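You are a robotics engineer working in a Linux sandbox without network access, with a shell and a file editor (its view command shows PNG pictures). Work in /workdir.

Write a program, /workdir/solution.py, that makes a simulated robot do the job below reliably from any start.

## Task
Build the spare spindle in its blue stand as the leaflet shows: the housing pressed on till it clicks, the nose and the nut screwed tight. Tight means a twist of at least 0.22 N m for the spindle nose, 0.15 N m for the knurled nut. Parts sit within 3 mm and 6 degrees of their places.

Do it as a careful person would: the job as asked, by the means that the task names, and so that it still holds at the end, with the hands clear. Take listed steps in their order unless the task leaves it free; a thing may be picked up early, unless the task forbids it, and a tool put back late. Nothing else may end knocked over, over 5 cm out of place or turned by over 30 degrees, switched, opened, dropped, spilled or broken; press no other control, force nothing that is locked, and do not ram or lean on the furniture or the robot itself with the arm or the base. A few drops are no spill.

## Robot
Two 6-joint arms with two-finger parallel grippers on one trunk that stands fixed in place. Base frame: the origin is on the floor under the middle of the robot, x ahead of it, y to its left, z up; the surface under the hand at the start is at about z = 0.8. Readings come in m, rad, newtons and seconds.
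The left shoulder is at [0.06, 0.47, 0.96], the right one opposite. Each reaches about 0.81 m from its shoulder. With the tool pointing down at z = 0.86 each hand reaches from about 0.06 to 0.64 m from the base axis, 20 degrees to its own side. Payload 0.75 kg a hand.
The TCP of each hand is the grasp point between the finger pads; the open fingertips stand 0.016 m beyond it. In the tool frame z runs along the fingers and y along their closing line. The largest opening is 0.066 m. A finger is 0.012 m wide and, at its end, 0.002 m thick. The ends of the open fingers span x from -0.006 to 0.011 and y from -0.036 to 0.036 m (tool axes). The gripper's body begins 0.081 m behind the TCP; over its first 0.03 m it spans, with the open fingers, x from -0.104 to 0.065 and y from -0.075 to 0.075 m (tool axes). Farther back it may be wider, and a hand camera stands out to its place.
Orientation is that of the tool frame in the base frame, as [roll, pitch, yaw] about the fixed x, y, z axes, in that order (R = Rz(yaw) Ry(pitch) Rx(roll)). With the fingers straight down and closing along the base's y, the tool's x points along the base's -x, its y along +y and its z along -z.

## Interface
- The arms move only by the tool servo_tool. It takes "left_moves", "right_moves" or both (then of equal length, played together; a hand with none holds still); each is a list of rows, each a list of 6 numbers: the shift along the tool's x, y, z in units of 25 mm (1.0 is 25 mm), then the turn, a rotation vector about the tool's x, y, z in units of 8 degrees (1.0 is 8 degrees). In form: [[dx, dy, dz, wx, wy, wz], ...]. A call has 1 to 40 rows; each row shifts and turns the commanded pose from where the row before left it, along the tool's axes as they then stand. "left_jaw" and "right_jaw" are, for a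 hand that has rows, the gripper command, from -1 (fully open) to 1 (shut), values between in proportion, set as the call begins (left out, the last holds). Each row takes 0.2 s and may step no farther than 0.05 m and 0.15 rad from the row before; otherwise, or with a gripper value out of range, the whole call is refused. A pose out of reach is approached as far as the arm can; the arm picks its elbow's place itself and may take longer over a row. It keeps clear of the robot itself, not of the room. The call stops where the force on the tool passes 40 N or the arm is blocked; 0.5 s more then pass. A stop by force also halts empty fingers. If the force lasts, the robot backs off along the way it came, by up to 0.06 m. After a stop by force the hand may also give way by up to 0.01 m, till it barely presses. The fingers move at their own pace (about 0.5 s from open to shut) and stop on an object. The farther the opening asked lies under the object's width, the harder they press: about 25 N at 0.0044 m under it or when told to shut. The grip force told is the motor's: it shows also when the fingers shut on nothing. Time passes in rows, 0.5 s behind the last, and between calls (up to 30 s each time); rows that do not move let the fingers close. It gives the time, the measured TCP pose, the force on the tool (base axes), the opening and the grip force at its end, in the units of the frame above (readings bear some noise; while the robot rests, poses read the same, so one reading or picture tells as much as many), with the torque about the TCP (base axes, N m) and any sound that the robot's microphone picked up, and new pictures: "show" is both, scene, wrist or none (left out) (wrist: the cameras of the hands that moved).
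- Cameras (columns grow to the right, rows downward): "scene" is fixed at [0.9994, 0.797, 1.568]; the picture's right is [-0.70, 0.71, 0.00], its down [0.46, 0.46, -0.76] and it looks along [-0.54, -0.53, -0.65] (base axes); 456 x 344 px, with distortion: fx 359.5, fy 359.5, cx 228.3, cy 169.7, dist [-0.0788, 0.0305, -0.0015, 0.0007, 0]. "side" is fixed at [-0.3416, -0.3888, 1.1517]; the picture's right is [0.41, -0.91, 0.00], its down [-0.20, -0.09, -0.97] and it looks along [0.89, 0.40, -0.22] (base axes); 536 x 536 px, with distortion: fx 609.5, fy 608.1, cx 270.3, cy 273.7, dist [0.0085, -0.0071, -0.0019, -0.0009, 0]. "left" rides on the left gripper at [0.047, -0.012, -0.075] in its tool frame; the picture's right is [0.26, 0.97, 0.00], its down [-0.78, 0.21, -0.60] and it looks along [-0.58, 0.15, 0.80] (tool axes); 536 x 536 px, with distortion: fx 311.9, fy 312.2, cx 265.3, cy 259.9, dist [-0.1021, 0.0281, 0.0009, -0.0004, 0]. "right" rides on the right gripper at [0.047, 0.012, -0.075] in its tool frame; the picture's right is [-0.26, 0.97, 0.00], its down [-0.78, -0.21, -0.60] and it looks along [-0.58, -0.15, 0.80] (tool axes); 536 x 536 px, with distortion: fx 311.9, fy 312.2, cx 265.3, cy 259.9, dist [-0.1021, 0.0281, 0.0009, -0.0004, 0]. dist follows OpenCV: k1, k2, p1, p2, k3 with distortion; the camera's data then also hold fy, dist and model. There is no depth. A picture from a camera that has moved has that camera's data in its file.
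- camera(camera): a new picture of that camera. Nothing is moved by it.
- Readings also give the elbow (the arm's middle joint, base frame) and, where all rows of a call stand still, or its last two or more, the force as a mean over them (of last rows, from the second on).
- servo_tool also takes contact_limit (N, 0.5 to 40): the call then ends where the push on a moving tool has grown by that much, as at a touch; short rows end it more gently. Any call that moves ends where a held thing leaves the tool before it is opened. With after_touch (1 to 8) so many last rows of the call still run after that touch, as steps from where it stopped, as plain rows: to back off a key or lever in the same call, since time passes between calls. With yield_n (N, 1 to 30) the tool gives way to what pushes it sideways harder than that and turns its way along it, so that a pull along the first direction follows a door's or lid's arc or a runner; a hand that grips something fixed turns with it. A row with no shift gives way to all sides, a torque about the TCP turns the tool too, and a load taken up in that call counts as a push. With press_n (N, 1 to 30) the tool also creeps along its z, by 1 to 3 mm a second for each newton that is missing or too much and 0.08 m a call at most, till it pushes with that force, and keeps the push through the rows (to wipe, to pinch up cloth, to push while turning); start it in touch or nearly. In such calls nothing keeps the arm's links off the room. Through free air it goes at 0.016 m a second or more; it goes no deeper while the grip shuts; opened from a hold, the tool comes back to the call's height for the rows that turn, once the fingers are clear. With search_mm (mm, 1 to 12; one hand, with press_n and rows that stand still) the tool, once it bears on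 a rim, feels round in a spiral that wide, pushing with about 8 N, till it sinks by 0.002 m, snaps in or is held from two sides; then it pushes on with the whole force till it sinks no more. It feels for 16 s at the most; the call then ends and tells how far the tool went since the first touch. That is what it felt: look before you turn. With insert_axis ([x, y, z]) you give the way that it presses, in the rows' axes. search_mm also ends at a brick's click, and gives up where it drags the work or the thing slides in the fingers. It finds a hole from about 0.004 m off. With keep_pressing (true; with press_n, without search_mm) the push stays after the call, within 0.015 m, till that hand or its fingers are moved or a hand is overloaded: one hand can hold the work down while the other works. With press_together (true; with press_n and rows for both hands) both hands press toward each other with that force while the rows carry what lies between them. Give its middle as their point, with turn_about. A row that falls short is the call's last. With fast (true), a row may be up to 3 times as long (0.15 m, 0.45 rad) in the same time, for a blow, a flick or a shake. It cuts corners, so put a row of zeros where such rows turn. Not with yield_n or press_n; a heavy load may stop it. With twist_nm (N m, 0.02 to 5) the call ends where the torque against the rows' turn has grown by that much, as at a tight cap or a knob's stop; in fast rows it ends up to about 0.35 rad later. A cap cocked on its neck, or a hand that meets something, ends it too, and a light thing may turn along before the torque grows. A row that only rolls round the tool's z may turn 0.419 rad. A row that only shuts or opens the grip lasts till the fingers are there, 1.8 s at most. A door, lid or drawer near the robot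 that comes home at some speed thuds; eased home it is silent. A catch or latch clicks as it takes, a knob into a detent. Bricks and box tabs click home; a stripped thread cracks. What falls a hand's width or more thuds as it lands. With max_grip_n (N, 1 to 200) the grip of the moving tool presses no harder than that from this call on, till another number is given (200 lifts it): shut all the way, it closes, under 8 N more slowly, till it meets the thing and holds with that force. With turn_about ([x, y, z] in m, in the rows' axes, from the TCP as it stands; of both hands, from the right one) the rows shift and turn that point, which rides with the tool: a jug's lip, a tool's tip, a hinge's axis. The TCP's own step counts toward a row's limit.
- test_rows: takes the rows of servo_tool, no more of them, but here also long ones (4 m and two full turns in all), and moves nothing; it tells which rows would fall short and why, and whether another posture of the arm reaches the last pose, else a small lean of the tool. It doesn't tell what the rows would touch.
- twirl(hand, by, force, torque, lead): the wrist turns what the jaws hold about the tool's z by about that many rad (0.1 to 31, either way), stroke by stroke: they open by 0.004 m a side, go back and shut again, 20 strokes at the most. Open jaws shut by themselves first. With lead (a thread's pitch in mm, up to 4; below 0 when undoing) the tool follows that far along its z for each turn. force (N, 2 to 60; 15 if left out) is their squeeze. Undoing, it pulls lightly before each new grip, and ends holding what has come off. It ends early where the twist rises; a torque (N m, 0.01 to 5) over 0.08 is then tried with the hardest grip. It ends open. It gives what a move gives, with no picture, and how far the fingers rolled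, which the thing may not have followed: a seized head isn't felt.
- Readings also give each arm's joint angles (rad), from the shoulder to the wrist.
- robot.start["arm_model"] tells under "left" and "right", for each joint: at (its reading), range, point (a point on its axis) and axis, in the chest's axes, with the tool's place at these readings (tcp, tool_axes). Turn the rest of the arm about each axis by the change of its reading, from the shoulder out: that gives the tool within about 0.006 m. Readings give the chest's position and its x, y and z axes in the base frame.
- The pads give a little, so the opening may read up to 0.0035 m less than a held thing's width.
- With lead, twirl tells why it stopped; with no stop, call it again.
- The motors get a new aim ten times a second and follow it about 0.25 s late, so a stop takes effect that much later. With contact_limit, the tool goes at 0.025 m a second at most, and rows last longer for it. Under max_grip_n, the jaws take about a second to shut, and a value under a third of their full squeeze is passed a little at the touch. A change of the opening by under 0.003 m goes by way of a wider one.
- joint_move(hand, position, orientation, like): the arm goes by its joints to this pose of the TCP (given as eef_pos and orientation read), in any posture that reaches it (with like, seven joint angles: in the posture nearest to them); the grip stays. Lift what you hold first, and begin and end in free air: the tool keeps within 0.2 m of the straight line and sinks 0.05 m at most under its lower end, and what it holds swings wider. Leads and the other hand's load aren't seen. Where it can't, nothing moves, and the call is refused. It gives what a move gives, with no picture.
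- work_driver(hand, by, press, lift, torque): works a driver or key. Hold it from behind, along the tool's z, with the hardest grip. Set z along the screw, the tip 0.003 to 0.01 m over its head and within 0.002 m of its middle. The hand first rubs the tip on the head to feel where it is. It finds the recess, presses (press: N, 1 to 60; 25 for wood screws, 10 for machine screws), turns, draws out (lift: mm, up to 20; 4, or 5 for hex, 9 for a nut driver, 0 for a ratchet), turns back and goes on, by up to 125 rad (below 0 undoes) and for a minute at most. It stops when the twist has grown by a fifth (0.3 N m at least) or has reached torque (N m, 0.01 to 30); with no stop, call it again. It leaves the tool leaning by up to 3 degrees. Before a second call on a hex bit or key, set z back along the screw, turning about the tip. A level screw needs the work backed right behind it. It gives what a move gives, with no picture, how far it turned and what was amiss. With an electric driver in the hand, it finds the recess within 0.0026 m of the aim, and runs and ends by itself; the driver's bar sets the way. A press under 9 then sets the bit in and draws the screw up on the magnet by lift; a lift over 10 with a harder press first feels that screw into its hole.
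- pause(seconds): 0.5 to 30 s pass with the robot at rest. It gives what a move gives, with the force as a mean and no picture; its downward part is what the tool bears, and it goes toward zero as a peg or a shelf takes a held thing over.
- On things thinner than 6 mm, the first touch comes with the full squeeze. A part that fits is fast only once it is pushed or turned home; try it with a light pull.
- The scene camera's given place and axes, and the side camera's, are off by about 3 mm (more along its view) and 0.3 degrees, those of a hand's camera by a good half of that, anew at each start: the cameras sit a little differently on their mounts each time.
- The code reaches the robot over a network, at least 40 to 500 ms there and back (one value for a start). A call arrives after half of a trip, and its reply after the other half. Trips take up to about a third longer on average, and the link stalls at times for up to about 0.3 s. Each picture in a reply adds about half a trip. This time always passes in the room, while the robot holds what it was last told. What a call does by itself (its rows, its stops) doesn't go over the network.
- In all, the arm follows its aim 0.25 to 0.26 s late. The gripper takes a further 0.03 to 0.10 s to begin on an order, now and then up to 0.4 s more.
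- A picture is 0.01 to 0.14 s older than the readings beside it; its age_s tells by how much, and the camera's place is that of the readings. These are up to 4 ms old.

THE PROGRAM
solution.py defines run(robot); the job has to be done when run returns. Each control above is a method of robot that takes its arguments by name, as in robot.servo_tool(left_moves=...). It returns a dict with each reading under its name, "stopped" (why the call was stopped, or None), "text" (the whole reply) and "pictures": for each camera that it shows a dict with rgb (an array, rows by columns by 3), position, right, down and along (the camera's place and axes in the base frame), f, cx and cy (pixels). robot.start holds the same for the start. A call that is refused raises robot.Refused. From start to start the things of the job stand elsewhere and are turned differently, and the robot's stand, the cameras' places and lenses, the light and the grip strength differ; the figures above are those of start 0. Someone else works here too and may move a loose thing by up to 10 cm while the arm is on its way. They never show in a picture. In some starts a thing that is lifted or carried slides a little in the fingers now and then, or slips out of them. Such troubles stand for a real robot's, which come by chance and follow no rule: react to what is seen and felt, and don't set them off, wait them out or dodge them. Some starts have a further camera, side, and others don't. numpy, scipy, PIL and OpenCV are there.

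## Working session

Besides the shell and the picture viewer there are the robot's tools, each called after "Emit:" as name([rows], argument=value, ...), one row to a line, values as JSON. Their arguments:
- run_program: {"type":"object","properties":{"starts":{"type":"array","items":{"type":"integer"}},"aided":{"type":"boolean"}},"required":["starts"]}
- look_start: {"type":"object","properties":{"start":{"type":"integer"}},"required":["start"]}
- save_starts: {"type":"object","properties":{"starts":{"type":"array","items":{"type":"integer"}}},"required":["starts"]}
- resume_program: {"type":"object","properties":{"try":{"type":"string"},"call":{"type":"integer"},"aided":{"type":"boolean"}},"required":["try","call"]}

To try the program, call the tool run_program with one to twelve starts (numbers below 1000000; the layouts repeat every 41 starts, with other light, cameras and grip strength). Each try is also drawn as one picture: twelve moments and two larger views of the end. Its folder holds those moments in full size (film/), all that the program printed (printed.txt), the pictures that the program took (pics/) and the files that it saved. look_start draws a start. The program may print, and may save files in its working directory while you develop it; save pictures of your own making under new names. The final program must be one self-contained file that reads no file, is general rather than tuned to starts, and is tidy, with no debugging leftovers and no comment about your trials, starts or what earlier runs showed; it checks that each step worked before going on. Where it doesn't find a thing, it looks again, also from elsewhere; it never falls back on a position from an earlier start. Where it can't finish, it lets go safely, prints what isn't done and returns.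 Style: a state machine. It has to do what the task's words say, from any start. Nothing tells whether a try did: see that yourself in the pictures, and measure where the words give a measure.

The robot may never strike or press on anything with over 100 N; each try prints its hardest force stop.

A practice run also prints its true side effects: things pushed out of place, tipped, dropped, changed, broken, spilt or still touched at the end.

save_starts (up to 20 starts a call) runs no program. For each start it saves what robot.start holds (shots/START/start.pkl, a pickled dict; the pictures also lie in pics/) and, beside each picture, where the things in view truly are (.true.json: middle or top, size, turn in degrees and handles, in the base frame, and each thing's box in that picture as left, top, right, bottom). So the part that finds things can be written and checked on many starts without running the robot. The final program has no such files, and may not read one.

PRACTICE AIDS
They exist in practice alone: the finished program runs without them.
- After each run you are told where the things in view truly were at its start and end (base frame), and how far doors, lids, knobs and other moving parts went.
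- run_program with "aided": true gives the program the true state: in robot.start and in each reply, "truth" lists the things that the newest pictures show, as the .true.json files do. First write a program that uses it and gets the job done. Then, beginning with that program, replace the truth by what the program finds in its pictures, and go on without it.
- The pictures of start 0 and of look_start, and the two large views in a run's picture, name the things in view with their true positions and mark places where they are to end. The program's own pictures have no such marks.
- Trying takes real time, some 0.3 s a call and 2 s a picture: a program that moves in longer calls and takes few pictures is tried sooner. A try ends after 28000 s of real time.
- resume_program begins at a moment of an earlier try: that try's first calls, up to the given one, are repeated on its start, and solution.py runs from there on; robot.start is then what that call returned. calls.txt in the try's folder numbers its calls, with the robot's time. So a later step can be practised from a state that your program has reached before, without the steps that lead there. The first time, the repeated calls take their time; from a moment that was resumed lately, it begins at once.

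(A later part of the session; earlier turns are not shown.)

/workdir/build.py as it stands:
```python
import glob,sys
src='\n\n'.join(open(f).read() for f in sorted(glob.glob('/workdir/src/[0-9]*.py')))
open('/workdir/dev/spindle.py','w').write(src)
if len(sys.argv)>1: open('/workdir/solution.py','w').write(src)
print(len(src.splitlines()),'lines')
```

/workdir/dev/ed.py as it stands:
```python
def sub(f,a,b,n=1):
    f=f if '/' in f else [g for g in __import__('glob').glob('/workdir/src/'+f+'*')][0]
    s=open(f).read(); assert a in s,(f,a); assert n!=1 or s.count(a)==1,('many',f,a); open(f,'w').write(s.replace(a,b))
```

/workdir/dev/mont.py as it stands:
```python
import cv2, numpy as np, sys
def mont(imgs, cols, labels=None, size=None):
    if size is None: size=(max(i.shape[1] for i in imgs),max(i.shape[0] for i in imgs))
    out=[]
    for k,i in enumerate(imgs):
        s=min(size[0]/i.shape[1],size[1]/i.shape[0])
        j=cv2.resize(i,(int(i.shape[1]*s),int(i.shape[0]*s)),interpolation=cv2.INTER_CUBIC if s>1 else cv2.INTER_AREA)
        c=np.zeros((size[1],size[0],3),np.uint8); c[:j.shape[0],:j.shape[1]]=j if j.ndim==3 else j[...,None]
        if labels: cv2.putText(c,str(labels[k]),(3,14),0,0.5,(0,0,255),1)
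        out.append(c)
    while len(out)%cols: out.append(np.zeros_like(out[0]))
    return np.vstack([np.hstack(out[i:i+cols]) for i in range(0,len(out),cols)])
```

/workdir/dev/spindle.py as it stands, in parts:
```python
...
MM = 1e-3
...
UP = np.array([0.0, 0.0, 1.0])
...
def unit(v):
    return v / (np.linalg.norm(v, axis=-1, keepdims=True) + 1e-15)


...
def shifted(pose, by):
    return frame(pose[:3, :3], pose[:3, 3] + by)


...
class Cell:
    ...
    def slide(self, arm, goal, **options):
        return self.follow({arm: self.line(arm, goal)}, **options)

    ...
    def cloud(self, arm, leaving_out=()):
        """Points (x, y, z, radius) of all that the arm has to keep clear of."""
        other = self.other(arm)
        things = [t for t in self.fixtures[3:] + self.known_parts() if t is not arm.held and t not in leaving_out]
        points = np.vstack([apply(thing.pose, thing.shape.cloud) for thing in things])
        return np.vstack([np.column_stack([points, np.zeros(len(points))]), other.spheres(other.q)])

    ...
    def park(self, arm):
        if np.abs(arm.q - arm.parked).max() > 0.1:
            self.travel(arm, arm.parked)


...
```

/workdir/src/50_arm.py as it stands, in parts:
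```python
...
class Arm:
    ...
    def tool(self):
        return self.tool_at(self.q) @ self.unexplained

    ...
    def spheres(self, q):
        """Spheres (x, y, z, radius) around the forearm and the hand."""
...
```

```bash
cd /workdir; cat src/60* src/70*
```

```text
# ---------------------------------------------------------------- the robot at the bench

class Trouble(Exception):
    """A step did not work."""


class Cell:
    """Both arms and what is known of the things around them."""

    def __init__(self, robot):
        self.robot = robot
        self.arms = [Arm(side, robot.start) for side in ("left", "right")]
        self.fixtures = fixtures()
        self.parts = {name: Part(name) for name in PROFILES}
        self.furniture = furniture()
        self.dice = np.random.default_rng(0)

    def other(self, arm):
        return self.arms[arm is self.arms[0]]

    def known_parts(self):
        return [part for part in self.parts.values() if part.pose is not None]

    # calls

    def take(self, reply):
        for arm in self.arms:
            arm.read(reply)
            if arm.held:
                arm.held.pose = arm.tool @ arm.in_hand
        return reply

    def servo(self, rows, **options):
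        """Plays rows for one or both arms, with the jaws as last wished."""
        length = max(len(r) for r in rows.values())
        rows = {arm: r + [[0.0] * 6] * (length - len(r)) for arm, r in rows.items()}
        jaws = {f"{arm.side}_jaw": float(np.clip(1 - 2 * arm.jaw / FULL_OPENING, -1, 1)) for arm in rows}
        for first in range(0, length, 40):
            moves = {f"{arm.side}_moves": r[first:first + 40] for arm, r in rows.items()}
            reply = self.take(self.robot.servo_tool(**moves, **jaws, **options))
            if reply["stopped"]:
                for arm in rows:
                    arm.aim = arm.forward(arm.q + arm.band(arm.q).mean(0))
                break
        return reply

    def follow(self, paths, pace=0.8, push=(0, 0, 0, 0, 0, 0), free=True, **options):
        """Moves arms along paths of joints. `push` is the force and torque that the tool should bring to bear."""
        rows = {arm: arm.rows(path, pace, (np.reshape(push, (2, 3)) @ arm.base[:3, :3]).ravel())
                for arm, path in paths.items()}
        before = {arm: ([arm.q] + list(path))[-2] for arm, path in paths.items()}
        reply = self.servo(rows, **options)
        if free and not reply["stopped"]:
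            for arm in paths:
                arm.learn_band(before[arm])
        return reply

    def line(self, arm, goal, step=10 * MM):
        """Joints along the straight line from the tool's pose to the goal."""
        start = arm.tool
        twist = twist_between(start, goal)
        count = 1 + int(max(np.linalg.norm(twist[:3]) / step, np.linalg.norm(twist[3:]) / 0.2))
        path = [arm.q]
        for share in np.arange(1, count + 1) / count:
            path.append(arm.joints_for(moved(start, twist * share) @ inverse(arm.unexplained), path[-1]))
        return path[1:]

    def slide(self, arm, goal, **options):
        return self.follow({arm: self.line(arm, goal)}, **options)

    def nudge(self, arm, point, to, turn=(0, 0, 0), free=True, **options):
        """Moves a point of the tool to a place nearby."""
        before, aim = arm.q, arm.nudged(point, to - apply(arm.tool, point), turn)
        reply = self.servo({arm: arm.rows_to(aim, 5 * MM)}, **options)
        if free:
            arm.learn_band(before)
        return reply

    def ease(self, arm, by):
        return self.servo({arm: arm.rows_to(shifted(arm.aim, by @ arm.base[:3, :3]), 5 * MM)})

    def come_down(self, arm, tool):
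        """Travels to a pose by way of a point above it, so that the joints arrive turning as they do on the way down."""
        goal = arm.joints_for(tool)
        above = goal - np.array([0, 0.06, 0.03, 0, -0.09, 0])
        self.travel(arm, above, [goal])

    def set_jaw(self, arm, opening, rows=3):
        arm.jaw = opening
        return self.servo({arm: [[0.0] * 6] * rows})

    # looking

    def views(self, *arms):
        pictures = self.servo({arm: [[0.0] * 6] for arm in arms}, show="wrist")["pictures"]
        return {arm: arm.view(pictures[arm.side]) for arm in arms}

    def hiders(self, arm):
        other = self.other(arm)
        return [BOARD] + self.fixtures[3:] + self.known_parts() + hand_hulls(other.tool, other.opening)

    def measure(self, views, things=(), widths=(3, 2, 1.3, 0.9, 0.7)):
        """Fits the cameras to the fixtures, and those of the things that are in doubt to the pictures."""
        support = fit(list(views.values()), self.fixtures + list(things), [self.hiders(arm) for arm in views], widths)
        for arm, view in views.items():
            arm.learn(view)
        for arm in self.arms:
            if arm.held in things:
                arm.in_hand = inverse(arm.tool) @ arm.held.pose
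        return support

    def calibrate(self, views):
        for arm, view in views.items():
            unsure = np.sqrt(np.diag(view.doubt)[3:].max())
            if unsure > 0.4 * DEG:
                span = min(7 * DEG, 3 * unsure)
                turn_onto_edges(view, self.fixtures, arm.tool[:3, 3], span, span / 7)
        return self.measure(views, (), (7, 5, 4, 3, 2, 1.3, 0.9, 0.7))

    # keeping clear

    def cloud(self, arm, leaving_out=()):
        """Points (x, y, z, radius) of all that the arm has to keep clear of."""
        other = self.other(arm)
        things = [t for t in self.fixtures[3:] + self.known_parts() if t is not arm.held and t not in leaving_out]
        points = np.vstack([apply(thing.pose, thing.shape.cloud) for thing in things])
        return np.vstack([np.column_stack([points, np.zeros(len(points))]), other.spheres(other.q)])

    def clearance(self, arm, q, cloud, opening=None, carrying=True):
        """How far the hand, the forearm and what is held keep from the cloud, the board and the table."""
        tool = arm.tool_at(q)
        near = cloud[np.linalg.norm(cloud[:, :3] - apply(tool, UP * -0.08), axis=1) - cloud[:, 3] < 0.2]
        gaps = [0.05]
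        for hull in hand_hulls(tool, arm.opening if opening is None else opening):
            margin = 0 if hull.name == "finger" else 3 * MM
            gaps.append(height_over_bench(apply(hull.pose, hull.shape.corners)) - margin)
            if len(near):
                gaps.append((hull.shape.distance(apply(inverse(hull.pose), near[:, :3])) - near[:, 3]).min() - margin)
        if carrying and arm.held:
            shape, pose = arm.held.shape, tool @ arm.in_hand
            gaps.append(height_over_bench(apply(pose, shape.cloud)))
            if len(near):
                local = apply(inverse(pose), near[:, :3]) - shape.middle
                gap = np.maximum(np.hypot(local[:, 0], local[:, 1]) - shape.radius, abs(local[:, 2]) - shape.middle[2])
                gaps.append((gap - near[:, 3]).min())
        high = cloud[cloud[:, 2] + cloud[:, 3] > 0.05]
        spheres = arm.spheres(q)
        forearm = spheres[:6]
        gaps += [(hull.distance(spheres[:, :3]) - spheres[:, 3]).min() for hull in self.furniture]
        gaps.append((np.linalg.norm(high[:, None, :3] - forearm[:, :3], axis=2) - high[:, 3:] - forearm[:, 3]).min())
        return min(gaps)

    def route(self, arm, goal):
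        """The shortest clear path of joints to the goal, through a growing net of postures; None if there is none."""
        cloud, ends = self.cloud(arm), (arm.q, goal)
        gaps = [self.clearance(arm, q, cloud) for q in ends]
        lengths = np.array([0.55, 0.55, 0.45, 0.15, 0.2, 0.08])

        def clear(q):
            allowed = [gap - MM + 0.2 * np.linalg.norm((q - end) * lengths) for gap, end in zip(gaps, ends)]
            return self.clearance(arm, q, cloud) > min(18 * MM, *allowed)

        def passable(a, b):
            count = int(np.abs(b - a) @ lengths / 0.02) + 1
            return all(clear(a + (b - a) * k / count) for k in sorted(range(1, count), key=lambda k: -(k & -k)))

        nodes, verdicts = [*ends, arm.parked], {}
        fresh = [end + by * np.array([0, -1, 0.15, 0, 0.85, 0]) for end in ends for by in (0.12, 0.3, 0.6)]
        fresh += [arm.nearest(arm.forward(end) @ frame(None, -UP * by), end, 0.05) for end in ends for by in (0.04, 0.1)]
        for _ in range(5):
            nodes += [q for q in np.clip(fresh, LOWEST, HIGHEST) if clear(q)]
            while True:
                costs = cdist(nodes * lengths, nodes * lengths) + 0.05
                for pair, verdict in verdicts.items():
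                    costs[pair] = costs[pair] * verdict
                before, way = dijkstra(costs, indices=0, return_predecessors=True)[1], [1]
                while way[0] > 0:
                    way.insert(0, before[way[0]])
                if way[0] < 0:
                    break
                for a, b in zip(way, way[1:]):
                    if (a, b) not in verdicts:
                        verdicts[a, b] = verdicts[b, a] = passable(nodes[a], nodes[b])
                    if not verdicts[a, b]:
                        break
                else:
                    return [nodes[k] for k in way[1:]]
            fresh = [end + self.dice.normal(0, 0.06 / lengths) - (0, 0.1, 0, 0, 0, 0) for end in ends for _ in range(8)]
        return None

    def travel(self, arm, goal, onward=()):
        path = self.route(arm, goal)
        if path is None:
            raise Trouble(f"the {arm.side} arm has no clear way")
        reply = self.follow({arm: [q for corner in path[:-1] for q in (corner, corner)] + [goal]})
        if onward and not reply["stopped"]:
            reply = self.follow({arm: onward}, pace=0.3)
        if reply["stopped"]:
            raise Trouble(f"the {arm.side} arm was stopped: {reply['stopped']}")

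    def park(self, arm):
        if np.abs(arm.q - arm.parked).max() > 0.1:
            self.travel(arm, arm.parked)


def height_over_bench(points):
    outside = np.maximum(abs(points[:, 0] - 5 * MM) - 130 * MM, abs(points[:, 1]) - 280 * MM)
    return np.minimum(np.maximum(points[:, 2], outside), points[:, 2] - TABLE).min()


def leaning(point, heading, lean, pose=None):
    """The tool with its fingertips on a point of a pose's frame, leaning from that frame's axis, the camera low."""
    turn = about_z(heading) @ about_y(np.pi - lean)
    tool = frame(turn, point - turn @ PINCH)
    return tool if pose is None else pose @ tool
# ---------------------------------------------------------------- skills

def note(*words):
    pass


def vantage(cell, arm, focus, slope, distance, aside=20 * DEG, heading=None):
    """Joints from which the arm's camera looks down that slope at the focus; None if there are none.

    `aside` is the line of sight's angle from the fingers: up to 24 degrees it passes ahead of them, beyond that between.
    """
    sight = unit(np.array([-np.sin(aside), 0.1 * arm.sign, np.cos(aside)]))
    heading = arm.heading(focus) if heading is None else heading
    cloud, options = cell.cloud(arm), []
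    for turn, tilt, back in itertools.product(np.arange(-3, 4), (0, 1, -1, 2, 3), (0, 1, 2, 3)):
        axes = about_z(heading + turn * 15 * DEG) @ about_y(np.pi / 2 + slope - tilt * 8 * DEG + aside)
        tool = frame(axes, focus - axes @ (sight * (distance + back * 0.03) + arm.mount[:3, 3]))
        cost = 0.3 * turn ** 2 + 0.4 * tilt ** 2 + 0.7 * back ** 2 + arm.strain(arm.backward(inverse(arm.base) @ tool))
        options.append((cost, tool))
    for cost, tool in sorted(options, key=lambda option: option[0])[:60]:
        q = arm.joints_for(tool)
        if cost + arm.strain(q) < np.inf and cell.clearance(arm, q, cloud) > 15 * MM:
            return q
    return None


def best_placing(cell, arm, part, in_hand, poses, leaving_out=()):
    """The cheapest turn about the part's axis at which the arm can hold it in each of the poses: (cost, turn)."""
    cloud, options = cell.cloud(arm, [part, *leaving_out]), []
    for turn in np.arange(36) * 10 * DEG:
        tools = [pose @ frame(about_z(turn)) @ inverse(in_hand) for pose in poses]
        options.append((max(arm.strain(arm.backward(inverse(arm.base) @ tool)) for tool in tools), turn, tools))
    for cost, turn, tools in sorted(options, key=lambda option: option[0])[:12]:
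        joints = [arm.joints_for(tool) for tool in tools] if cost < np.inf else [None]
        if all(arm.strain(q) < np.inf and cell.clearance(arm, q, cloud, part.width + 4 * MM, False) > 0 for q in joints):
            return cost, turn
    return np.inf, None


def gripping(part, heading, lean):
    return leaning(UP * part.grip, heading, lean, part.pose)


def before_grip(tool):
    return shifted(tool, 50 * MM * UP)


def wide_opening(part):
    return min(FULL_OPENING, part.width + 14 * MM)


def best_grip(cell, arm, part, lean):
    """The cheapest heading from which the arm can take the part at that lean: (cost, heading)."""
    cloud, options = cell.cloud(arm, [part]), []
    for heading in np.arange(36) * 10 * DEG:
        tool = gripping(part, heading, lean)
        options.append((max(arm.strain(arm.backward(inverse(arm.base) @ t)) for t in (tool, before_grip(tool))), heading))
    best = (np.inf, None)
    for cost, heading in sorted(options):
        if cost >= best[0]:
            break
        tool = gripping(part, heading, lean)
        joints = [arm.joints_for(t) for t in (tool, before_grip(tool))]
        if max(arm.strain(q) for q in joints) < np.inf:
            gap = min(cell.clearance(arm, q, cloud, wide_opening(part)) for q in joints)
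            if gap > 0.5 * MM:
                best = min(best, (cost + max(0, 1 - gap / (3 * MM)), heading))
    return best


def examine(cell, arm, part, place, turn):
    """Fits a loose part anew in the arm's picture; returns the share of its edges that was found."""
    views = cell.views(arm)
    part.doubt = spread(place, turn)
    wide = place * 312 / np.linalg.norm(part.middle - views[arm].eye)
    support = cell.measure(views, [part], [w for w in (9, 6.5, 4.5) if w < 1.5 * wide] + [3, 2, 1.3, 0.9, 0.7])
    note("examine", views, part, support)
    part.doubt = None
    return support[views[arm], part][1]


def pick(cell, arm, part, heading, lean):
    def tool(height):
        return shifted(gripping(part, heading, lean), -way * height)

    def step(height, turn=(0, 0, 0)):
        cell.nudge(arm, PINCH, apply(tool(height), PINCH), turn)
        note("step", height * 1e3, (apply(arm.tool, PINCH) - apply(tool(height), PINCH)) * 1e3)

    arm.jaw = wide_opening(part)
    way = arm.slant(arm.joints_for(gripping(part, heading, lean)), 0)
    clear = min(part.shape.height - part.grip, 25 * MM)
    cell.come_down(arm, tool(clear + 28 * MM))
    examine(cell, arm, part, 2 * MM, 3 * DEG)
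    step(clear + 12 * MM, twist_between(arm.tool, tool(0))[3:])
    step(7 * MM)
    examine(cell, arm, part, 1 * MM, 2 * DEG)
    step(2.5 * MM)
    step(0.3 * MM)
    cell.set_jaw(arm, 0)
    note("gripped", arm, part)
    arm.held, arm.in_hand = part, inverse(arm.tool) @ part.pose
    cell.slide(arm, shifted(arm.tool, UP * 45 * MM), pace=0.3)
    examine(cell, arm, part, 1.5 * MM, 4 * DEG)
    note("lifted", arm, part)
```

```bash
cd /workdir; cat dev/exp_all.py dev/devtools.py dev/ed.py solution.py; cat runs/022_start7/notes.txt | grep CHECKPOINT
```

```text
import sys; sys.path.insert(0,'/workdir/dev')
from devtools import *
GUIDE={'small bearing':'rear cover','rotor':'small bearing','motor housing':'rotor','cooling fan':'rotor','large bearing':'rotor','spindle nose':'rotor','dust ring':'rotor','brass collet':'rotor','long trimming burr':'brass collet','knurled nut':'rotor'}
LEAN={'motor housing':45,'cooling fan':40,'large bearing':40,'spindle nose':45,'dust ring':40,'brass collet':40,'long trimming burr':45,'knurled nut':45}
def band(arm):
    lo,hi=arm.band(arm.q); return ((2*arm.lag()-lo-hi)/(hi-lo)).round(1)
def snd(r):
    t=r['text']; return [l for l in t.split('\n') if any(w in l for w in('sound','hear','click','stopped','thud','crack'))]
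def look(d,arms,things,what,sd=(1.5,2)):
    c=d.cell; v=c.views(*arms)
    for t in things: t.doubt=spread(sd[0]*MM,sd[1]*DEG)
    sup=c.measure(v,things)
    for t in things: t.doubt=None
    d.note(what,v,things[0],sup,*[f'| {t.name} {t.place*1e3} {t.axis[:2]*57.3}' for t in things[1:]])
def axis_at(c,part,z):
    g=c.parts.get(GUIDE.get(part.name))
    if g is None: return UP*z
    if g.name=='rotor': return g.place+g.axis*(z-g.place[2])/g.axis[2]
    m=g.middle; return np.r_[m[:2],z]
def fetch(d,part):
    c=d.cell; opts=[]
    for a in c.arms:
        for lean in np.arange(25,66,5)*DEG:
            cost,heading=best_grip(c,a,part,lean)
            if cost<np.inf:
                G=inverse(gripping(part,heading,lean))@part.pose
                opts.append((cost+best_placing(c,a,part,G,[frame(None,UP*z) for z in (part.seat,part.entry+30*MM)])[0]+((lean/DEG-40)/25)**2,heading,lean,a))
    cost,heading,lean,arm=min(opts,key=lambda o:o[0]); d.p(part.name,arm.side,round(cost,2),'lean',round(lean/DEG))
    c.park(c.other(arm))
    pick(c,arm,part,heading,lean)
    if part.name in('rotor',): c.slide(arm,shifted(arm.tool,UP*0.02),pace=0.3)
    d.truth([part.name],[arm.side]); return arm
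def hover(d,arm,part):
    c=d.cell; seat=frame(None,UP*part.seat); hov=frame(None,UP*(part.entry+30*MM))
    cost,turn=best_placing(c,arm,part,arm.in_hand,[seat,hov])
    tool=lambda z:frame(about_z(turn),axis_at(c,part,z))@inverse(arm.in_hand)
    way=arm.slant(arm.joints_for(tool(part.entry)),0.35)
    c.come_down(arm,shifted(tool(part.entry),-way*26*MM))
    o=c.other(arm); c.travel(o,vantage(c,o,UP*(part.entry+0.005),25*DEG,0.18))
    th=[part]+([c.parts[GUIDE[part.name]]] if part.name in GUIDE else [])
    d.p('placing',round(cost,2),'way',way,'q',arm.q)
    look(d,[arm,o],th,'align'); d.note('hand',arm)
    goal=lambda h:axis_at(c,part,part.entry)-way*h*MM
    def rep(h): d.p('glide',h,(part.place-goal(h))*1e3,part.axis[:2]*57.3,'lag',band(arm))
    c.nudge(arm,arm.in_hand[:3,3],goal(14),cross(part.axis,UP)); rep(14)
    c.nudge(arm,arm.in_hand[:3,3],goal(7.5)); rep(7.5)
    look(d,[arm,o],th,'align2',(0.7,1)); d.note('hand',arm); rep(7.5)
    for h in (3.5,1.5,0.3):
        c.nudge(arm,arm.in_hand[:3,3],goal(h)); rep(h)
def sink(d,arm,part,stop=None,need=3):
    c=d.cell; owed=0; ref=arm.force[2]; slow=0
    for i in range(45):
        z=part.place[2]; step=2*MM if z>part.entry-4*MM or slow else np.clip((z-part.seat)/1.5,2*MM,10*MM)
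        miss=axis_at(c,part,z-step)-part.place; gain=0.5*(z>part.seat+2*MM)*(not slow); q0=arm.q
        c.nudge(arm,arm.in_hand[:3,3],part.place+miss*(gain,gain,1),free=False); went=z-part.place[2]
        if went>0.5*step: slow=0; owed=0; arm.learn_band(q0)
        else: slow+=1; owed+=step-went
        d.p('sink',(part.place-axis_at(c,part,part.place[2]))[:2]*1e3,round(part.place[2]*1e3,1),part.axis[:2]*57.3,'owed',round(owed*1e3,1),'F',arm.force,'lag',band(arm),*snd(d.robot.last))
        if (slow>=need and arm.force[2]-ref>2.5) or slow>6 or (stop and part.place[2]<stop): break
    return owed
def release(d,arm,part,owed):
    c=d.cell; o=c.other(arm); look(d,[arm,o],[part],'down'); d.note('hand',arm)
    c.ease(arm,UP*owed)
    arm.held=None; r=c.set_jaw(arm,wide_opening(part)); d.p(snd(r))
    t=arm.tool; c.slide(arm,shifted(t,-t[:3,2]*40*MM+UP*10*MM),pace=0.3)
    look(d,[arm,o],[part]+[c.parts['rotor']]*int(part.name!='rotor' and c.parts['rotor'].place[1]<0.1),'left',(1.5,3))
    d.truth([part.name]+['rotor']*(part.name!='rotor'),[arm.side])
def go(robot,last):
    d=Dev(robot); st=d.load()
    c=d.cell if st else aided_setup(d)
    if not st: d.save('setup')
    names=list(PROFILES); first=names.index(st[0])+1 if st and st[0] in names else 0
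    holding=st and st[0].startswith('holding')
    if holding: first=names.index(st[0][8:])
    for n in names[first:names.index(last)+1]:
        part=c.parts[n]; 
        if holding: arm=[a for a in c.arms if a.held][0]; holding=False
        else: arm=fetch(d,part); d.save('holding '+n,arm.side)
        hover(d,arm,part); owed=sink(d,arm,part)
        if n in('spindle nose','knurled nut'): d.save('on '+n,owed); look(d,[arm,c.other(arm)],[part],'on'); d.truth([n],[arm.side]); break
        release(d,arm,part,owed); d.save(n)
    return d
import sys; sys.path.insert(0,'/workdir/dev')
import os
os.environ.setdefault('OMP_NUM_THREADS','1')
import spindle; from spindle import *
from logw import Log, load
from mont import mont
import pickle, time, copy
np.set_printoptions(precision=2,suppress=True,linewidth=170)
cv2.setNumThreads(1)
COL=[(0,0,255),(0,255,0),(255,0,255),(0,255,255),(255,255,0)]
def draw(v,things,hiders=(),scale=1,box=None,gamma=0.7,spacing=4):
    im=cv2.resize(((v.rgb[...,::-1]/255.)**gamma*255).astype(np.uint8),None,fx=scale,fy=scale,interpolation=cv2.INTER_CUBIC)
    for k,t in enumerate(things):
        P=v.outline(t,hiders,spacing)[0]
        if len(P):
            for u in (v.project(apply(t.pose,P))+0.5)*scale-0.5: cv2.circle(im,(int(u[0]*16),int(u[1]*16)),11,COL[k%5],-1,cv2.LINE_AA,4)
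    if box is not None:
        x0,y0,x1,y1=[int(b*scale) for b in box]; P=400*scale; im=cv2.copyMakeBorder(im,P,P,P,P,0)[y0+P:y1+P,x0+P:x1+P]
    return im
def crop(v,things,hiders,centre,half=90,scale=3,**kw):
    u=np.clip(v.project(centre),0,535); return draw(v,things,hiders,scale,(int(u[0])-half,int(u[1])-half,int(u[0])+half,int(u[1])+half),**kw)
def truth_pose(t,part,S):
    """upright guess from a truth entry"""
    return frame(None,np.array(t['centre'])-S-part.shape.middle)
def tilt(p): return np.degrees(angle_between(p[:3,2],UP))
class Dev:
    """logging, pictures and checkpoints for practice runs"""
    def __init__(s,robot):
        s.robot=Log(robot); s.f=open('notes.txt','w'); s.k=0; s.name=os.path.basename(os.getcwd()); s.start=int(s.name.split('start')[1].split('_')[0]); s.cell=None; s.n0=0
        spindle.note=s.note; os.makedirs('my',exist_ok=True); s.t0=time.time(); s.S=None; s.fits=open('fits.pkl','wb')
    def p(s,*a): print(f'[{s.robot.n+s.n0}]',*a,file=s.f,flush=True)
    def note(s,what,*a):
        c=s.cell
        if a and isinstance(a[0],dict):
            views,part,support=a[:3]; s.k+=1; ims=[]; things=[t for v,t in support if v is list(views.values())[0]]
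            for arm,v in views.items():
                ims.append(crop(v,things[::-1],c.hiders(arm),part.middle,134,2)); 
            cv2.imwrite(f'my/{s.k:03d}_{what}.jpg',np.hstack(ims))
            pickle.dump(dict(n=s.robot.n,k=s.k,what=what,part=part.name,views={a_.side:(v.pose,np.packbits(v.mask),a_.tool,a_.opening) for a_,v in views.items()},things={t.name:t.pose for t in c.known_parts()}),s.fits); s.fits.flush()
            s.p(f'#{s.k}',what,part.name,part.place*1e3,'tilt',(part.axis[:2]*57.3).round(1),' '.join(f'{t.name.split()[-1]}:{n}/{w:.2f}' for (v,t),(n,w) in support.items() if n and (isinstance(t,Part) or t.name=='stand')),*a[3:])
        elif a and isinstance(a[0],Arm):
            arm=a[0]; x=''
            if arm.held: G=arm.in_hand; x=f'grip pt {(apply(G,UP*arm.held.grip)-PINCH)*1e3} lean {np.degrees(np.arctan2(-G[0,2],-G[2,2])):.1f} side {np.degrees(G[1,2]):.1f}'
            s.p(what,arm.side,f'open {arm.opening*1e3:.1f}','pinch',apply(arm.tool,PINCH)*1e3,'F',arm.force,x,*[y for y in a[1:] if not isinstance(y,Thing)])
        else: s.p(what,*a)
    def save(s,label,extra=None):
        c=s.cell; r=s.robot.pause(seconds=0.5); c.take(r); c.robot=None; os.makedirs('/workdir/ckpt',exist_ok=True)
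        pickle.dump((c,label,extra,s.robot.n+s.n0,s.S),open(f"/workdir/ckpt/{s.start}_{r['time_s']:.1f}.pkl",'wb')); c.robot=s.robot
        s.p('CHECKPOINT',label,'call',s.robot.n+s.n0,'time',r['time_s'],'real',round(time.time()-s.t0),'cpu',round(time.process_time()))
    def load(s):
        t=s.robot.start['time_s']
        if t<0.5: return None
        import glob
        for f in sorted(glob.glob(f'/workdir/ckpt/{s.start}_*.pkl'),key=lambda f:abs(float(f.split('_')[-1][:-4])-t))[:6]:
            c,label,extra,s.n0,s.S=pickle.load(open(f,'rb'))
            if max(np.abs(Arm(a.side,s.robot.start).q-a.q).max() for a in c.arms)<0.012: break
        else: raise SystemExit('no checkpoint fits')
        print('resuming',f,t,label); c.robot=s.robot; s.cell=c; c.furniture=furniture(); c.fixtures=fixtures(); c.dice=np.random.default_rng(0)
        for a in c.arms:
            if not hasattr(a,'edges'): a.edges=np.array([a.sag-SLACK,a.sag+SLACK])
        for n,p in c.parts.items():
            q=Part(n); q.pose=p.pose; p.__dict__.update({k:v for k,v in q.__dict__.items() if k in('shape','grip','entry','seat','width')})
        return label,extra
    def truth(s,names,cams=('scene',)):
        T={}
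        for cam in cams: T.update({t['name']:t for t in s.robot.camera(camera=cam).get('truth',[])})
        for n in names:
            if n in T: s.p('TRUTH',n,(np.array(T[n]['centre'])-s.S-s.cell.parts[n].shape.middle)*1e3,'tilt',T[n]['tilt'],'yaw',T[n]['yaw'],(np.array(T[n]['foot_top_z'])-0.81)*1e3)
        return T
def start_truth(start):
    import json,glob
    T={}
    for k in range(start%41,41,41):
        for f in glob.glob(f'/workdir/shots/{k}/pics/*.true.json'): T.update({t['name']:t for t in json.load(open(f))['things']})
    return T
def aided_setup(d):
    robot=d.robot; c=d.cell=Cell(robot); T=start_truth(d.start); d.S=np.r_[T['spindle build stand']['centre'][:2],0.81]
    for a in c.arms: a.base=frame(None,-d.S)
    for n,p in c.parts.items():
        if n in T: p.pose=truth_pose(T[n],p,d.S)
        else: d.p('no truth for',n)
    pics=c.servo({a:[[0.]*6] for a in c.arms},show='wrist')
    for a in c.arms: a.find_mount(pics['pictures'][a.side],pics)
    c.follow({a:[a.parked] for a in c.arms})
    for a in c.arms:
        for focus,slope,dist,dh in (((0,0.06*a.sign,0),55,0.30,0),((0,0,0.02),40,0.2,0.4),((0,0.17*a.sign,0),50,0.25,-0.3)):
            f=np.array(focus); c.travel(a,vantage(c,a,f,slope*DEG,dist,heading=a.heading(f)+dh*a.sign)); v=c.views(a); sup=c.calibrate(v)
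            d.note('calib',v,Thing('stand',c.fixtures[3].shape,frame()),sup,(twist_between(v[a].expected,v[a].pose)*1e3).round(1))
        c.park(a)
    return c
def sub(f,a,b,n=1):
    f=f if '/' in f else [g for g in __import__('glob').glob('/workdir/src/'+f+'*')][0]
    s=open(f).read(); assert a in s,(f,a); assert n!=1 or s.count(a)==1,('many',f,a); open(f,'w').write(s.replace(a,b))
import sys; sys.path.insert(0,'/workdir/dev')
from exp_all import *
def run(robot): go(robot,'spindle nose')
[53] CHECKPOINT rear cover call 53 time 113.9 real 59 cpu 6
[67] CHECKPOINT holding small bearing call 67 time 144.0 real 88 cpu 10
[89] CHECKPOINT small bearing call 89 time 180.4 real 141 cpu 13
[104] CHECKPOINT holding rotor call 104 time 213.5 real 178 cpu 17
[130] CHECKPOINT rotor call 130 time 253.4 real 238 cpu 22
[144] CHECKPOINT holding motor housing call 144 time 281.3 real 269 cpu 25
[184] CHECKPOINT motor housing call 184 time 338.4 real 341 cpu 30
```

Emit:
resume_program(try="022_start7", call=184, aided=true)

```text
start 7: the program crashed; ended at 408 s after 43 calls; force stops 0; side effects: none; picture: runs/023_start7/film.png
truly, at the start (base frame, m): rear cover middle [0.283, 0.266, 0.823], turned 98.0 degrees; small bearing middle [0.376, 0.225, 0.816], turned -14.0 degrees; rotor middle [0.475, 0.215, 0.89], turned -90.0 degrees; cooling fan middle [0.273, 0.09, 0.815], turned -75.0 degrees; large bearing middle [0.393, -0.133, 0.816], turned -151.0 degrees; dust ring middle [0.314, -0.127, 0.814], turned -127.0 degrees; brass collet middle [0.412, -0.181, 0.819], turned 104.0 degrees; long trimming burr middle [0.485, -0.23, 0.835], turned -90.0 degrees; motor housing middle [0.448, 0.094, 0.847], turned 39.0 degrees; spindle nose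 middle [0.46, -0.135, 0.828], turned -90.0 degrees; knurled nut middle [0.448, -0.282, 0.821], turned 179.0 degrees; spindle build stand middle [0.395, -0.01, 0.826], turned -90.0 degrees; spindle kit board middle [0.4, -0.01, 0.82], turned -90.0 degrees; toggle clamp lever middle [0.629, -0.097, 0.917], turned to -0.0 degrees (shut 0.0, open 62.0); carbon offcut middle [0.715, -0.279, 0.911], turned -90.0 degrees; toggle clamp arm middle [0.768, -0.097, 0.916], turned to 0.0 degrees (shut -1.0, open 100.0)
truly, at the end (base frame, m): rear cover middle [0.395, -0.01, 0.848], turned -32.0 degrees; small bearing middle [0.395, -0.01, 0.861], turned -143.0 degrees; rotor middle [0.396, -0.01, 0.917], turned -171.0 degrees; cooling fan middle [0.396, -0.01, 0.932], turned -104.0 degrees; large bearing middle [0.393, -0.133, 0.816], turned -151.0 degrees; dust ring middle [0.314, -0.127, 0.814], turned -127.0 degrees; brass collet middle [0.412, -0.181, 0.819], turned 104.0 degrees; long trimming burr middle [0.485, -0.23, 0.835], turned -90.0 degrees; motor housing middle [0.395, -0.01, 0.892], turned 20.0 degrees; spindle nose middle [0.46, -0.135, 0.828], turned -90.0 degrees; knurled nut middle [0.448, -0.282, 0.821], turned 179.0 degrees; spindle build stand middle [0.395, -0.01, 0.826], turned -90.0 degrees; spindle kit board middle [0.4, -0.01, 0.82], turned -90.0 degrees; toggle clamp lever middle [0.629, -0.097, 0.917], turned to -0.0 degrees (shut 0.0, open 62.0); black router burr middle [0.69, 0.181, 0.85], turned 0.0 degrees; collet nut middle [0.69, 0.208, 0.85], turned 0.0 degrees
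truly, parts that move: toggle clamp lever turns from 0 (shut) to 62 (open) degrees: -0 at the start, -0 to -0 on the way, -0 at the end; toggle clamp arm turns from -1 (shut) to 100 (open) degrees: 0 at the start, 0 to 0 on the way, 0 at the end
resuming /workdir/ckpt/7_338.4.pkl 336.7 motor housing
Traceback (most recent call last):
  File "solution.py", line 3, in run
    def run(robot): go(robot,'spindle nose')
                    ~~^^^^^^^^^^^^^^^^^^^^^^
  File "/workdir/dev/exp_all.py", line 78, in go
    else: arm=fetch(d,part); d.save('holding '+n,arm.side)
              ~~~~~^^^^^^^^
  File "/workdir/dev/exp_all.py", line 29, in fetch
    c.park(c.other(arm))
    ~~~~~~^^^^^^^^^^^^^^
  File "/workdir/dev/spindle.py", line 1014, in park
    self.travel(arm, arm.parked)
    ~~~~~~~~~~~^^^^^^^^^^^^^^^^^
  File "/workdir/dev/spindle.py", line 1005, in travel
    raise Trouble(f"the {arm.side} arm has no clear way")
spindle.Trouble: the left arm has no clear way
```

```bash
cd /workdir/runs/023_start7; cat notes.txt | sed 's/  */ /g' | cut -c1-200; ls my
```

```text
[184] cooling fan left 1.12 lean 25
[188] #1 examine cooling fan [-121.2 100.41 0.13] tilt [-0.9 -0.4] stand:146/0.79 fan:371/0.76
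[189] step 16.0 [-0.76 0.04 -0.52]
[190] step 7.0 [ 1.1 0.43 -0.27]
[191] #2 examine cooling fan [-120.4 99.91 0.19] tilt [-0.5 -0.1] stand:143/0.66 fan:428/0.76
[192] step 2.5 [0.31 0.34 0.4 ]
[193] step 0.3 [-1.04 0.23 -0.53]
[194] gripped left open 36.4 pinch [-121.15 99.78 5.74] F [0.9 0.5 4.5] 
[196] #3 examine cooling fan [-120.36 99.37 45.6 ] tilt [-1.3 -0.1] stand:102/0.81 fan:347/0.70
[196] lifted left open 36.4 pinch [-121.8 99.76 51.23] F [-0.5 0.2 -3.2] grip pt [-1.37 0.08 0.26] lean 24.8 side 0.0
[197] TRUTH cooling fan [-121. 99. 46.] tilt 0 yaw -75.0 [46. 56.]
[198] CHECKPOINT holding cooling fan call 198 time 366.2 real 37 cpu 7
[201] placing 0.01 way [ 0.42 -0. -1. ] q [-1. 0.51 0.99 0.09 1.26 -0.04]
[202] #4 align cooling fan [-14.24 3.15 206.98] tilt [0.3 0.3] stand:54/0.68 fan:347/0.67 rotor:172/0.70 stand:35/0.68 fan:122/0.76 rotor:130/0.79 | rotor [-0.74 0.99 29.69] [-0.05 -0.01]
[202] hand left open 36.4 pinch [-14.79 3.91 212.33] F [-1.2 2.1 0.6] grip pt [-1.12 -0.02 -0.2 ] lean 24.9 side 0.3
[203] glide 14 [ 0.63 -0.57 -1.25] [ 0.46 -0.17] lag [ 1. 1. -0.9 0.7 -0.4 0.8]
[204] glide 7.5 [-0.03 -0.89 2.88] [ 0.25 -0.04] lag [ 1.2 0.6 1.2 -0.4 -1.2 1.2]
[205] #5 align2 cooling fan [ -3.74 0.2 195.07] tilt [ 0.3 -0. ] stand:44/0.68 fan:348/0.68 rotor:195/0.68 stand:32/0.72 fan:118/0.78 rotor:112/0.77 | rotor [-0.76 0.93 29.8 ] [-0.07 -0. ]
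[205] hand left open 36.4 pinch [ -4.28 0.92 200.39] F [ 1.7 -2.2 2.5] grip pt [-1.11 -0.04 -0.23] lean 24.9 side 0.3
[205] glide 7.5 [ 0.39 -0.74 2.57] [ 0.28 -0.03] lag [ 1.2 0.6 0.8 -0.4 -0.7 1.3]
[206] glide 3.5 [-0.3 -0.15 -0.16] [ 0.35 -0.13] lag [ 1.1 0.5 1. -0.5 -1. 1.1]
[207] glide 1.5 [ 0.4 0.23 -0.14] [ 0.27 -0.03] lag [ 0.7 0.5 1. -0.3 -1. 0.4]
[208] glide 0.3 [-0.18 0.1 0.18] [0.21 0.06] lag [ 0. 0.7 1. -0. -1. -0.7]
[209] sink [0.58 0.31] 182.5 [ 0.27 -0.03] owed 0.0 F [ 1.8 -2. 2.5] lag [ 0.4 0.6 1. -0.2 -1. -0.3]
[210] sink [0.25 0.81] 179.6 [ 0.34 -0.12] owed 0.0 F [ 1.8 -2.9 1.6] lag [-1.1 0.7 0.9 0.5 -1. -1.5]
[211] sink [0.5 0.11] 171.8 [0.22 0.07] owed 0.0 F [ 1.3 -0.7 1.6] lag [-1. 0.7 1.1 0.5 -1.1 -1.1]
[212] sink [-0.14 0.77] 159.7 [ 0.33 -0.12] owed 0.0 F [ 0.9 -2.5 2.9] lag [ 0.7 0.6 1. 0.5 -1. -1.1]
[213] sink [0.26 1.04] 150.3 [0.15 0.17] owed 0.0 F [ 0.6 -1. 2. ] lag [ 0.8 0.9 1. 0.3 -1. -0.8]
[214] sink [0.08 1.06] 139.2 [0.13 0.21] owed 0.0 F [ 1.7 -0.8 2.6] lag [-1. 1. 1. 0.7 -1. -1. ]
[215] sink [0.2 1.3] 129.5 [0.13 0.21] owed 0.0 F [ 1.5 -0.9 3. ] lag [-1.1 1. 1. 0.9 -1. -1.2]
[216] sink [0.21 0.54] 120.9 [0.13 0.21] owed 0.0 F [ 0.7 -0.7 1.3] lag [-1. 1. 1. 0.8 -1. -0.9]
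[217] sink [0.42 0.02] 117.8 [0.13 0.21] owed 0.0 F [ 0.2 -0.2 3.3] lag [-1. 1. 1.1 1. -1. -1.2]
[218] sink [ 1.54 -0.74] 117.8 [-0.18 0.48] owed 2.0 F [ 1. -1.6 9.7] lag [-1.1 1. 1.5 -0. -0.5 -0.5]
[219] sink [ 1.89 -1.39] 117.7 [-0.32 0.67] owed 3.9 F [ 0.8 -1.2 9.9] lag [ 0.9 1.2 1.6 -0.6 -0.3 1.1]
[220] sink [ 2.23 -1.61] 117.8 [-0.38 0.77] owed 5.9 F [-0.5 -0.3 9.9] lag [ 0.9 1.3 1.7 -0.6 -0.7 1. ]
[221] #6 down cooling fan [ 1.08 -0.56 117.32] tilt [-0.4 0.3] stand:133/0.65 fan:239/0.70 stand:30/0.72 fan:67/0.68
[221] hand left open 36.4 pinch [ 0.38 0.15 122.72] F [-2.6 0.5 10.1] grip pt [-1.1 0.05 -0.13] lean 25.3 side -0.1
[223] []
[225] #7 left cooling fan [ -0.25 0.42 117.48] tilt [0. 0.2] stand:150/0.64 fan:237/0.71 rotor:135/0.72 stand:30/0.70 fan:123/0.73 rotor:77/0.77 | rotor [-0.8 0.89 29.12] [ 0.06 -0.04]
[226] TRUTH cooling fan [ 1. 0. 117.] tilt 0 yaw -104.0 [117. 127.]
[226] TRUTH rotor [ 1. 0. 29.] tilt 0 yaw -171.0 [ 29. 185.]
[227] CHECKPOINT cooling fan call 227 time 408.3 real 114 cpu 12
[227] large bearing right inf lean 25
001_examine.jpg
002_examine.jpg
003_examine.jpg
004_align.jpg
005_align2.jpg
006_down.jpg
007_left.jpg
```

View /workdir/runs/023_start7/film.png

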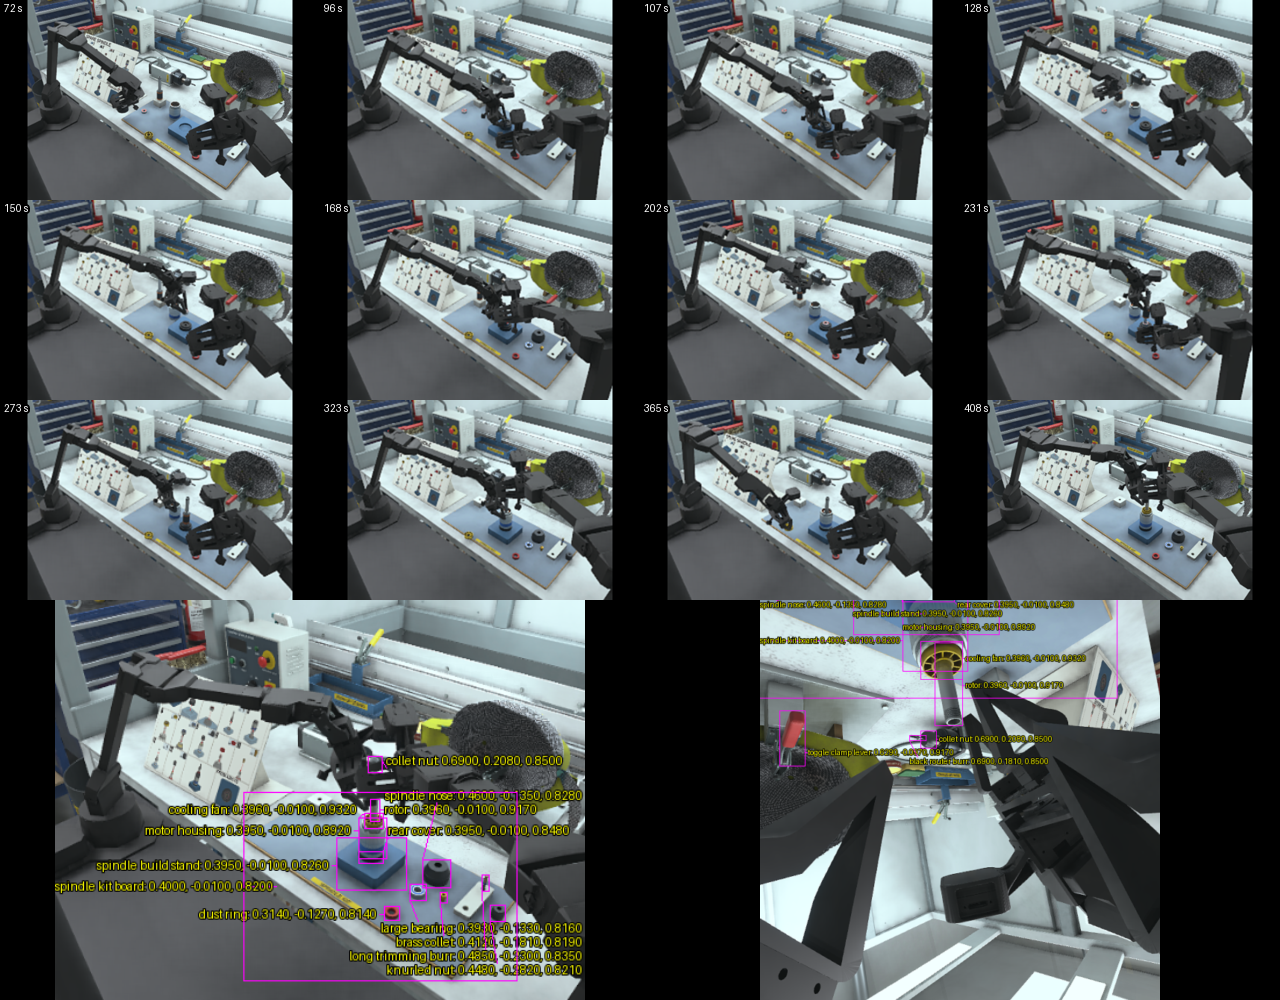

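```bash
cd /workdir; cat > /tmp/e.py <<'E'
import sys; sys.path.insert(0,'/workdir/dev')
from ed import sub
sub('60','''    def cloud(self, arm, leaving_out=()):
        """Points (x, y, z, radius) of all that the arm has to keep clear of."""
        other = self.other(arm)
''','''    def cloud(self, arm, leaving_out=(), alone=False):
        """Points (x, y, z, radius) of all that the arm has to keep clear of; `alone` takes the other arm as parked."""
        other = self.other(arm)
''')
sub('60','other.spheres(other.q)])','other.spheres(other.parked if alone else other.q)])')
sub('70','cell.cloud(arm, [part, *leaving_out]), []','cell.cloud(arm, [part, *leaving_out], True), []')
sub('70','cloud, options = cell.cloud(arm, [part]), []','cloud, options = cell.cloud(arm, [part], True), []')
sub('/workdir/dev/exp_all.py','''    c.park(c.other(arm))
    pick''','''    for a in sorted(c.arms,key=lambda a:np.linalg.norm(a.tool[:2,3]))[::-1]:
        if a is not arm: c.park(a)
    pick''')
sub('/workdir/dev/exp_all.py','''    t=arm.tool; c.slide(arm,shifted(t,-t[:3,2]*40*MM+UP*10*MM),pace=0.3)
''','''    t=arm.tool; back=-unit(t[:3,2]*(1,1,0)); c.slide(arm,shifted(t,back*50*MM+UP*45*MM),pace=0.4)
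''')
sub('/workdir/dev/exp_all.py','''    holding=st and''','''    if st and st[0]=='cooling fan' and d.n0==227:
        a=c.arms[0]; t=a.tool; back=-unit(t[:3,2]*(1,1,0)); c.slide(a,shifted(t,back*40*MM+UP*20*MM),pace=0.4)
    holding=st and''')
E
python /tmp/e.py; python build.py
```

```text
1133 lines
```

Emit:
resume_program(try="023_start7", call=227, aided=true)

```text
start 7: the program ran to its end; ended at 551 s after 85 calls; force stops 0; side effects: sp nose is still touched; picture: runs/024_start7/film.png
truly, at the start (base frame, m): rear cover middle [0.283, 0.266, 0.823], turned 98.0 degrees; small bearing middle [0.376, 0.225, 0.816], turned -14.0 degrees; rotor middle [0.475, 0.215, 0.89], turned -90.0 degrees; cooling fan middle [0.273, 0.09, 0.815], turned -75.0 degrees; large bearing middle [0.393, -0.133, 0.816], turned -151.0 degrees; dust ring middle [0.314, -0.127, 0.814], turned -127.0 degrees; brass collet middle [0.412, -0.181, 0.819], turned 104.0 degrees; long trimming burr middle [0.485, -0.23, 0.835], turned -90.0 degrees; motor housing middle [0.448, 0.094, 0.847], turned 39.0 degrees; spindle nose middle [0.46, -0.135, 0.828], turned -90.0 degrees; knurled nut middle [0.448, -0.282, 0.821], turned 179.0 degrees; spindle build stand middle [0.395, -0.01, 0.826], turned -90.0 degrees; spindle kit board middle [0.4, -0.01, 0.82], turned -90.0 degrees; toggle clamp lever middle [0.629, -0.097, 0.917], turned to -0.0 degrees (shut 0.0, open 62.0); carbon offcut middle [0.715, -0.279, 0.911], turned -90.0 degrees; toggle clamp arm middle [0.768, -0.097, 0.916], turned to 0.0 degrees (shut -1.0, open 100.0)
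truly, at the end (base frame, m): rear cover middle [0.396, -0.01, 0.848], turned -31.0 degrees; rotor middle [0.396, -0.009, 0.917], turned -169.0 degrees; cooling fan middle [0.396, -0.01, 0.932], turned -102.0 degrees; large bearing middle [0.396, -0.009, 0.944], turned -149.0 degrees; dust ring middle [0.314, -0.127, 0.814], turned -127.0 degrees; brass collet middle [0.412, -0.181, 0.819], turned 105.0 degrees; long trimming burr middle [0.485, -0.23, 0.835], turned -90.0 degrees; motor housing middle [0.396, -0.009, 0.892], turned 21.0 degrees; spindle nose middle [0.396, -0.009, 0.942], turned -80.0 degrees; knurled nut middle [0.448, -0.282, 0.821], turned 179.0 degrees; spindle build stand middle [0.395, -0.01, 0.826], turned -90.0 degrees; spindle kit board middle [0.4, -0.01, 0.82], turned -90.0 degrees; toggle clamp lever middle [0.629, -0.097, 0.917], turned to -0.0 degrees (shut 0.0, open 62.0); black router burr middle [0.69, 0.181, 0.85], turned 0.0 degrees; collet nut middle [0.69, 0.208, 0.85], turned 0.0 degrees; toggle clamp arm middle [0.768, -0.097, 0.916], turned to 0.0 degrees (shut -1.0, open 100.0)
truly, parts that move: toggle clamp lever turns from 0 (shut) to 62 (open) degrees: -0 at the start, -0 to -0 on the way, -0 at the end; toggle clamp arm turns from -1 (shut) to 100 (open) degrees: 0 at the start, 0 to 0 on the way, 0 at the end
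resuming /workdir/ckpt/7_408.3.pkl 407.8 cooling fan
```

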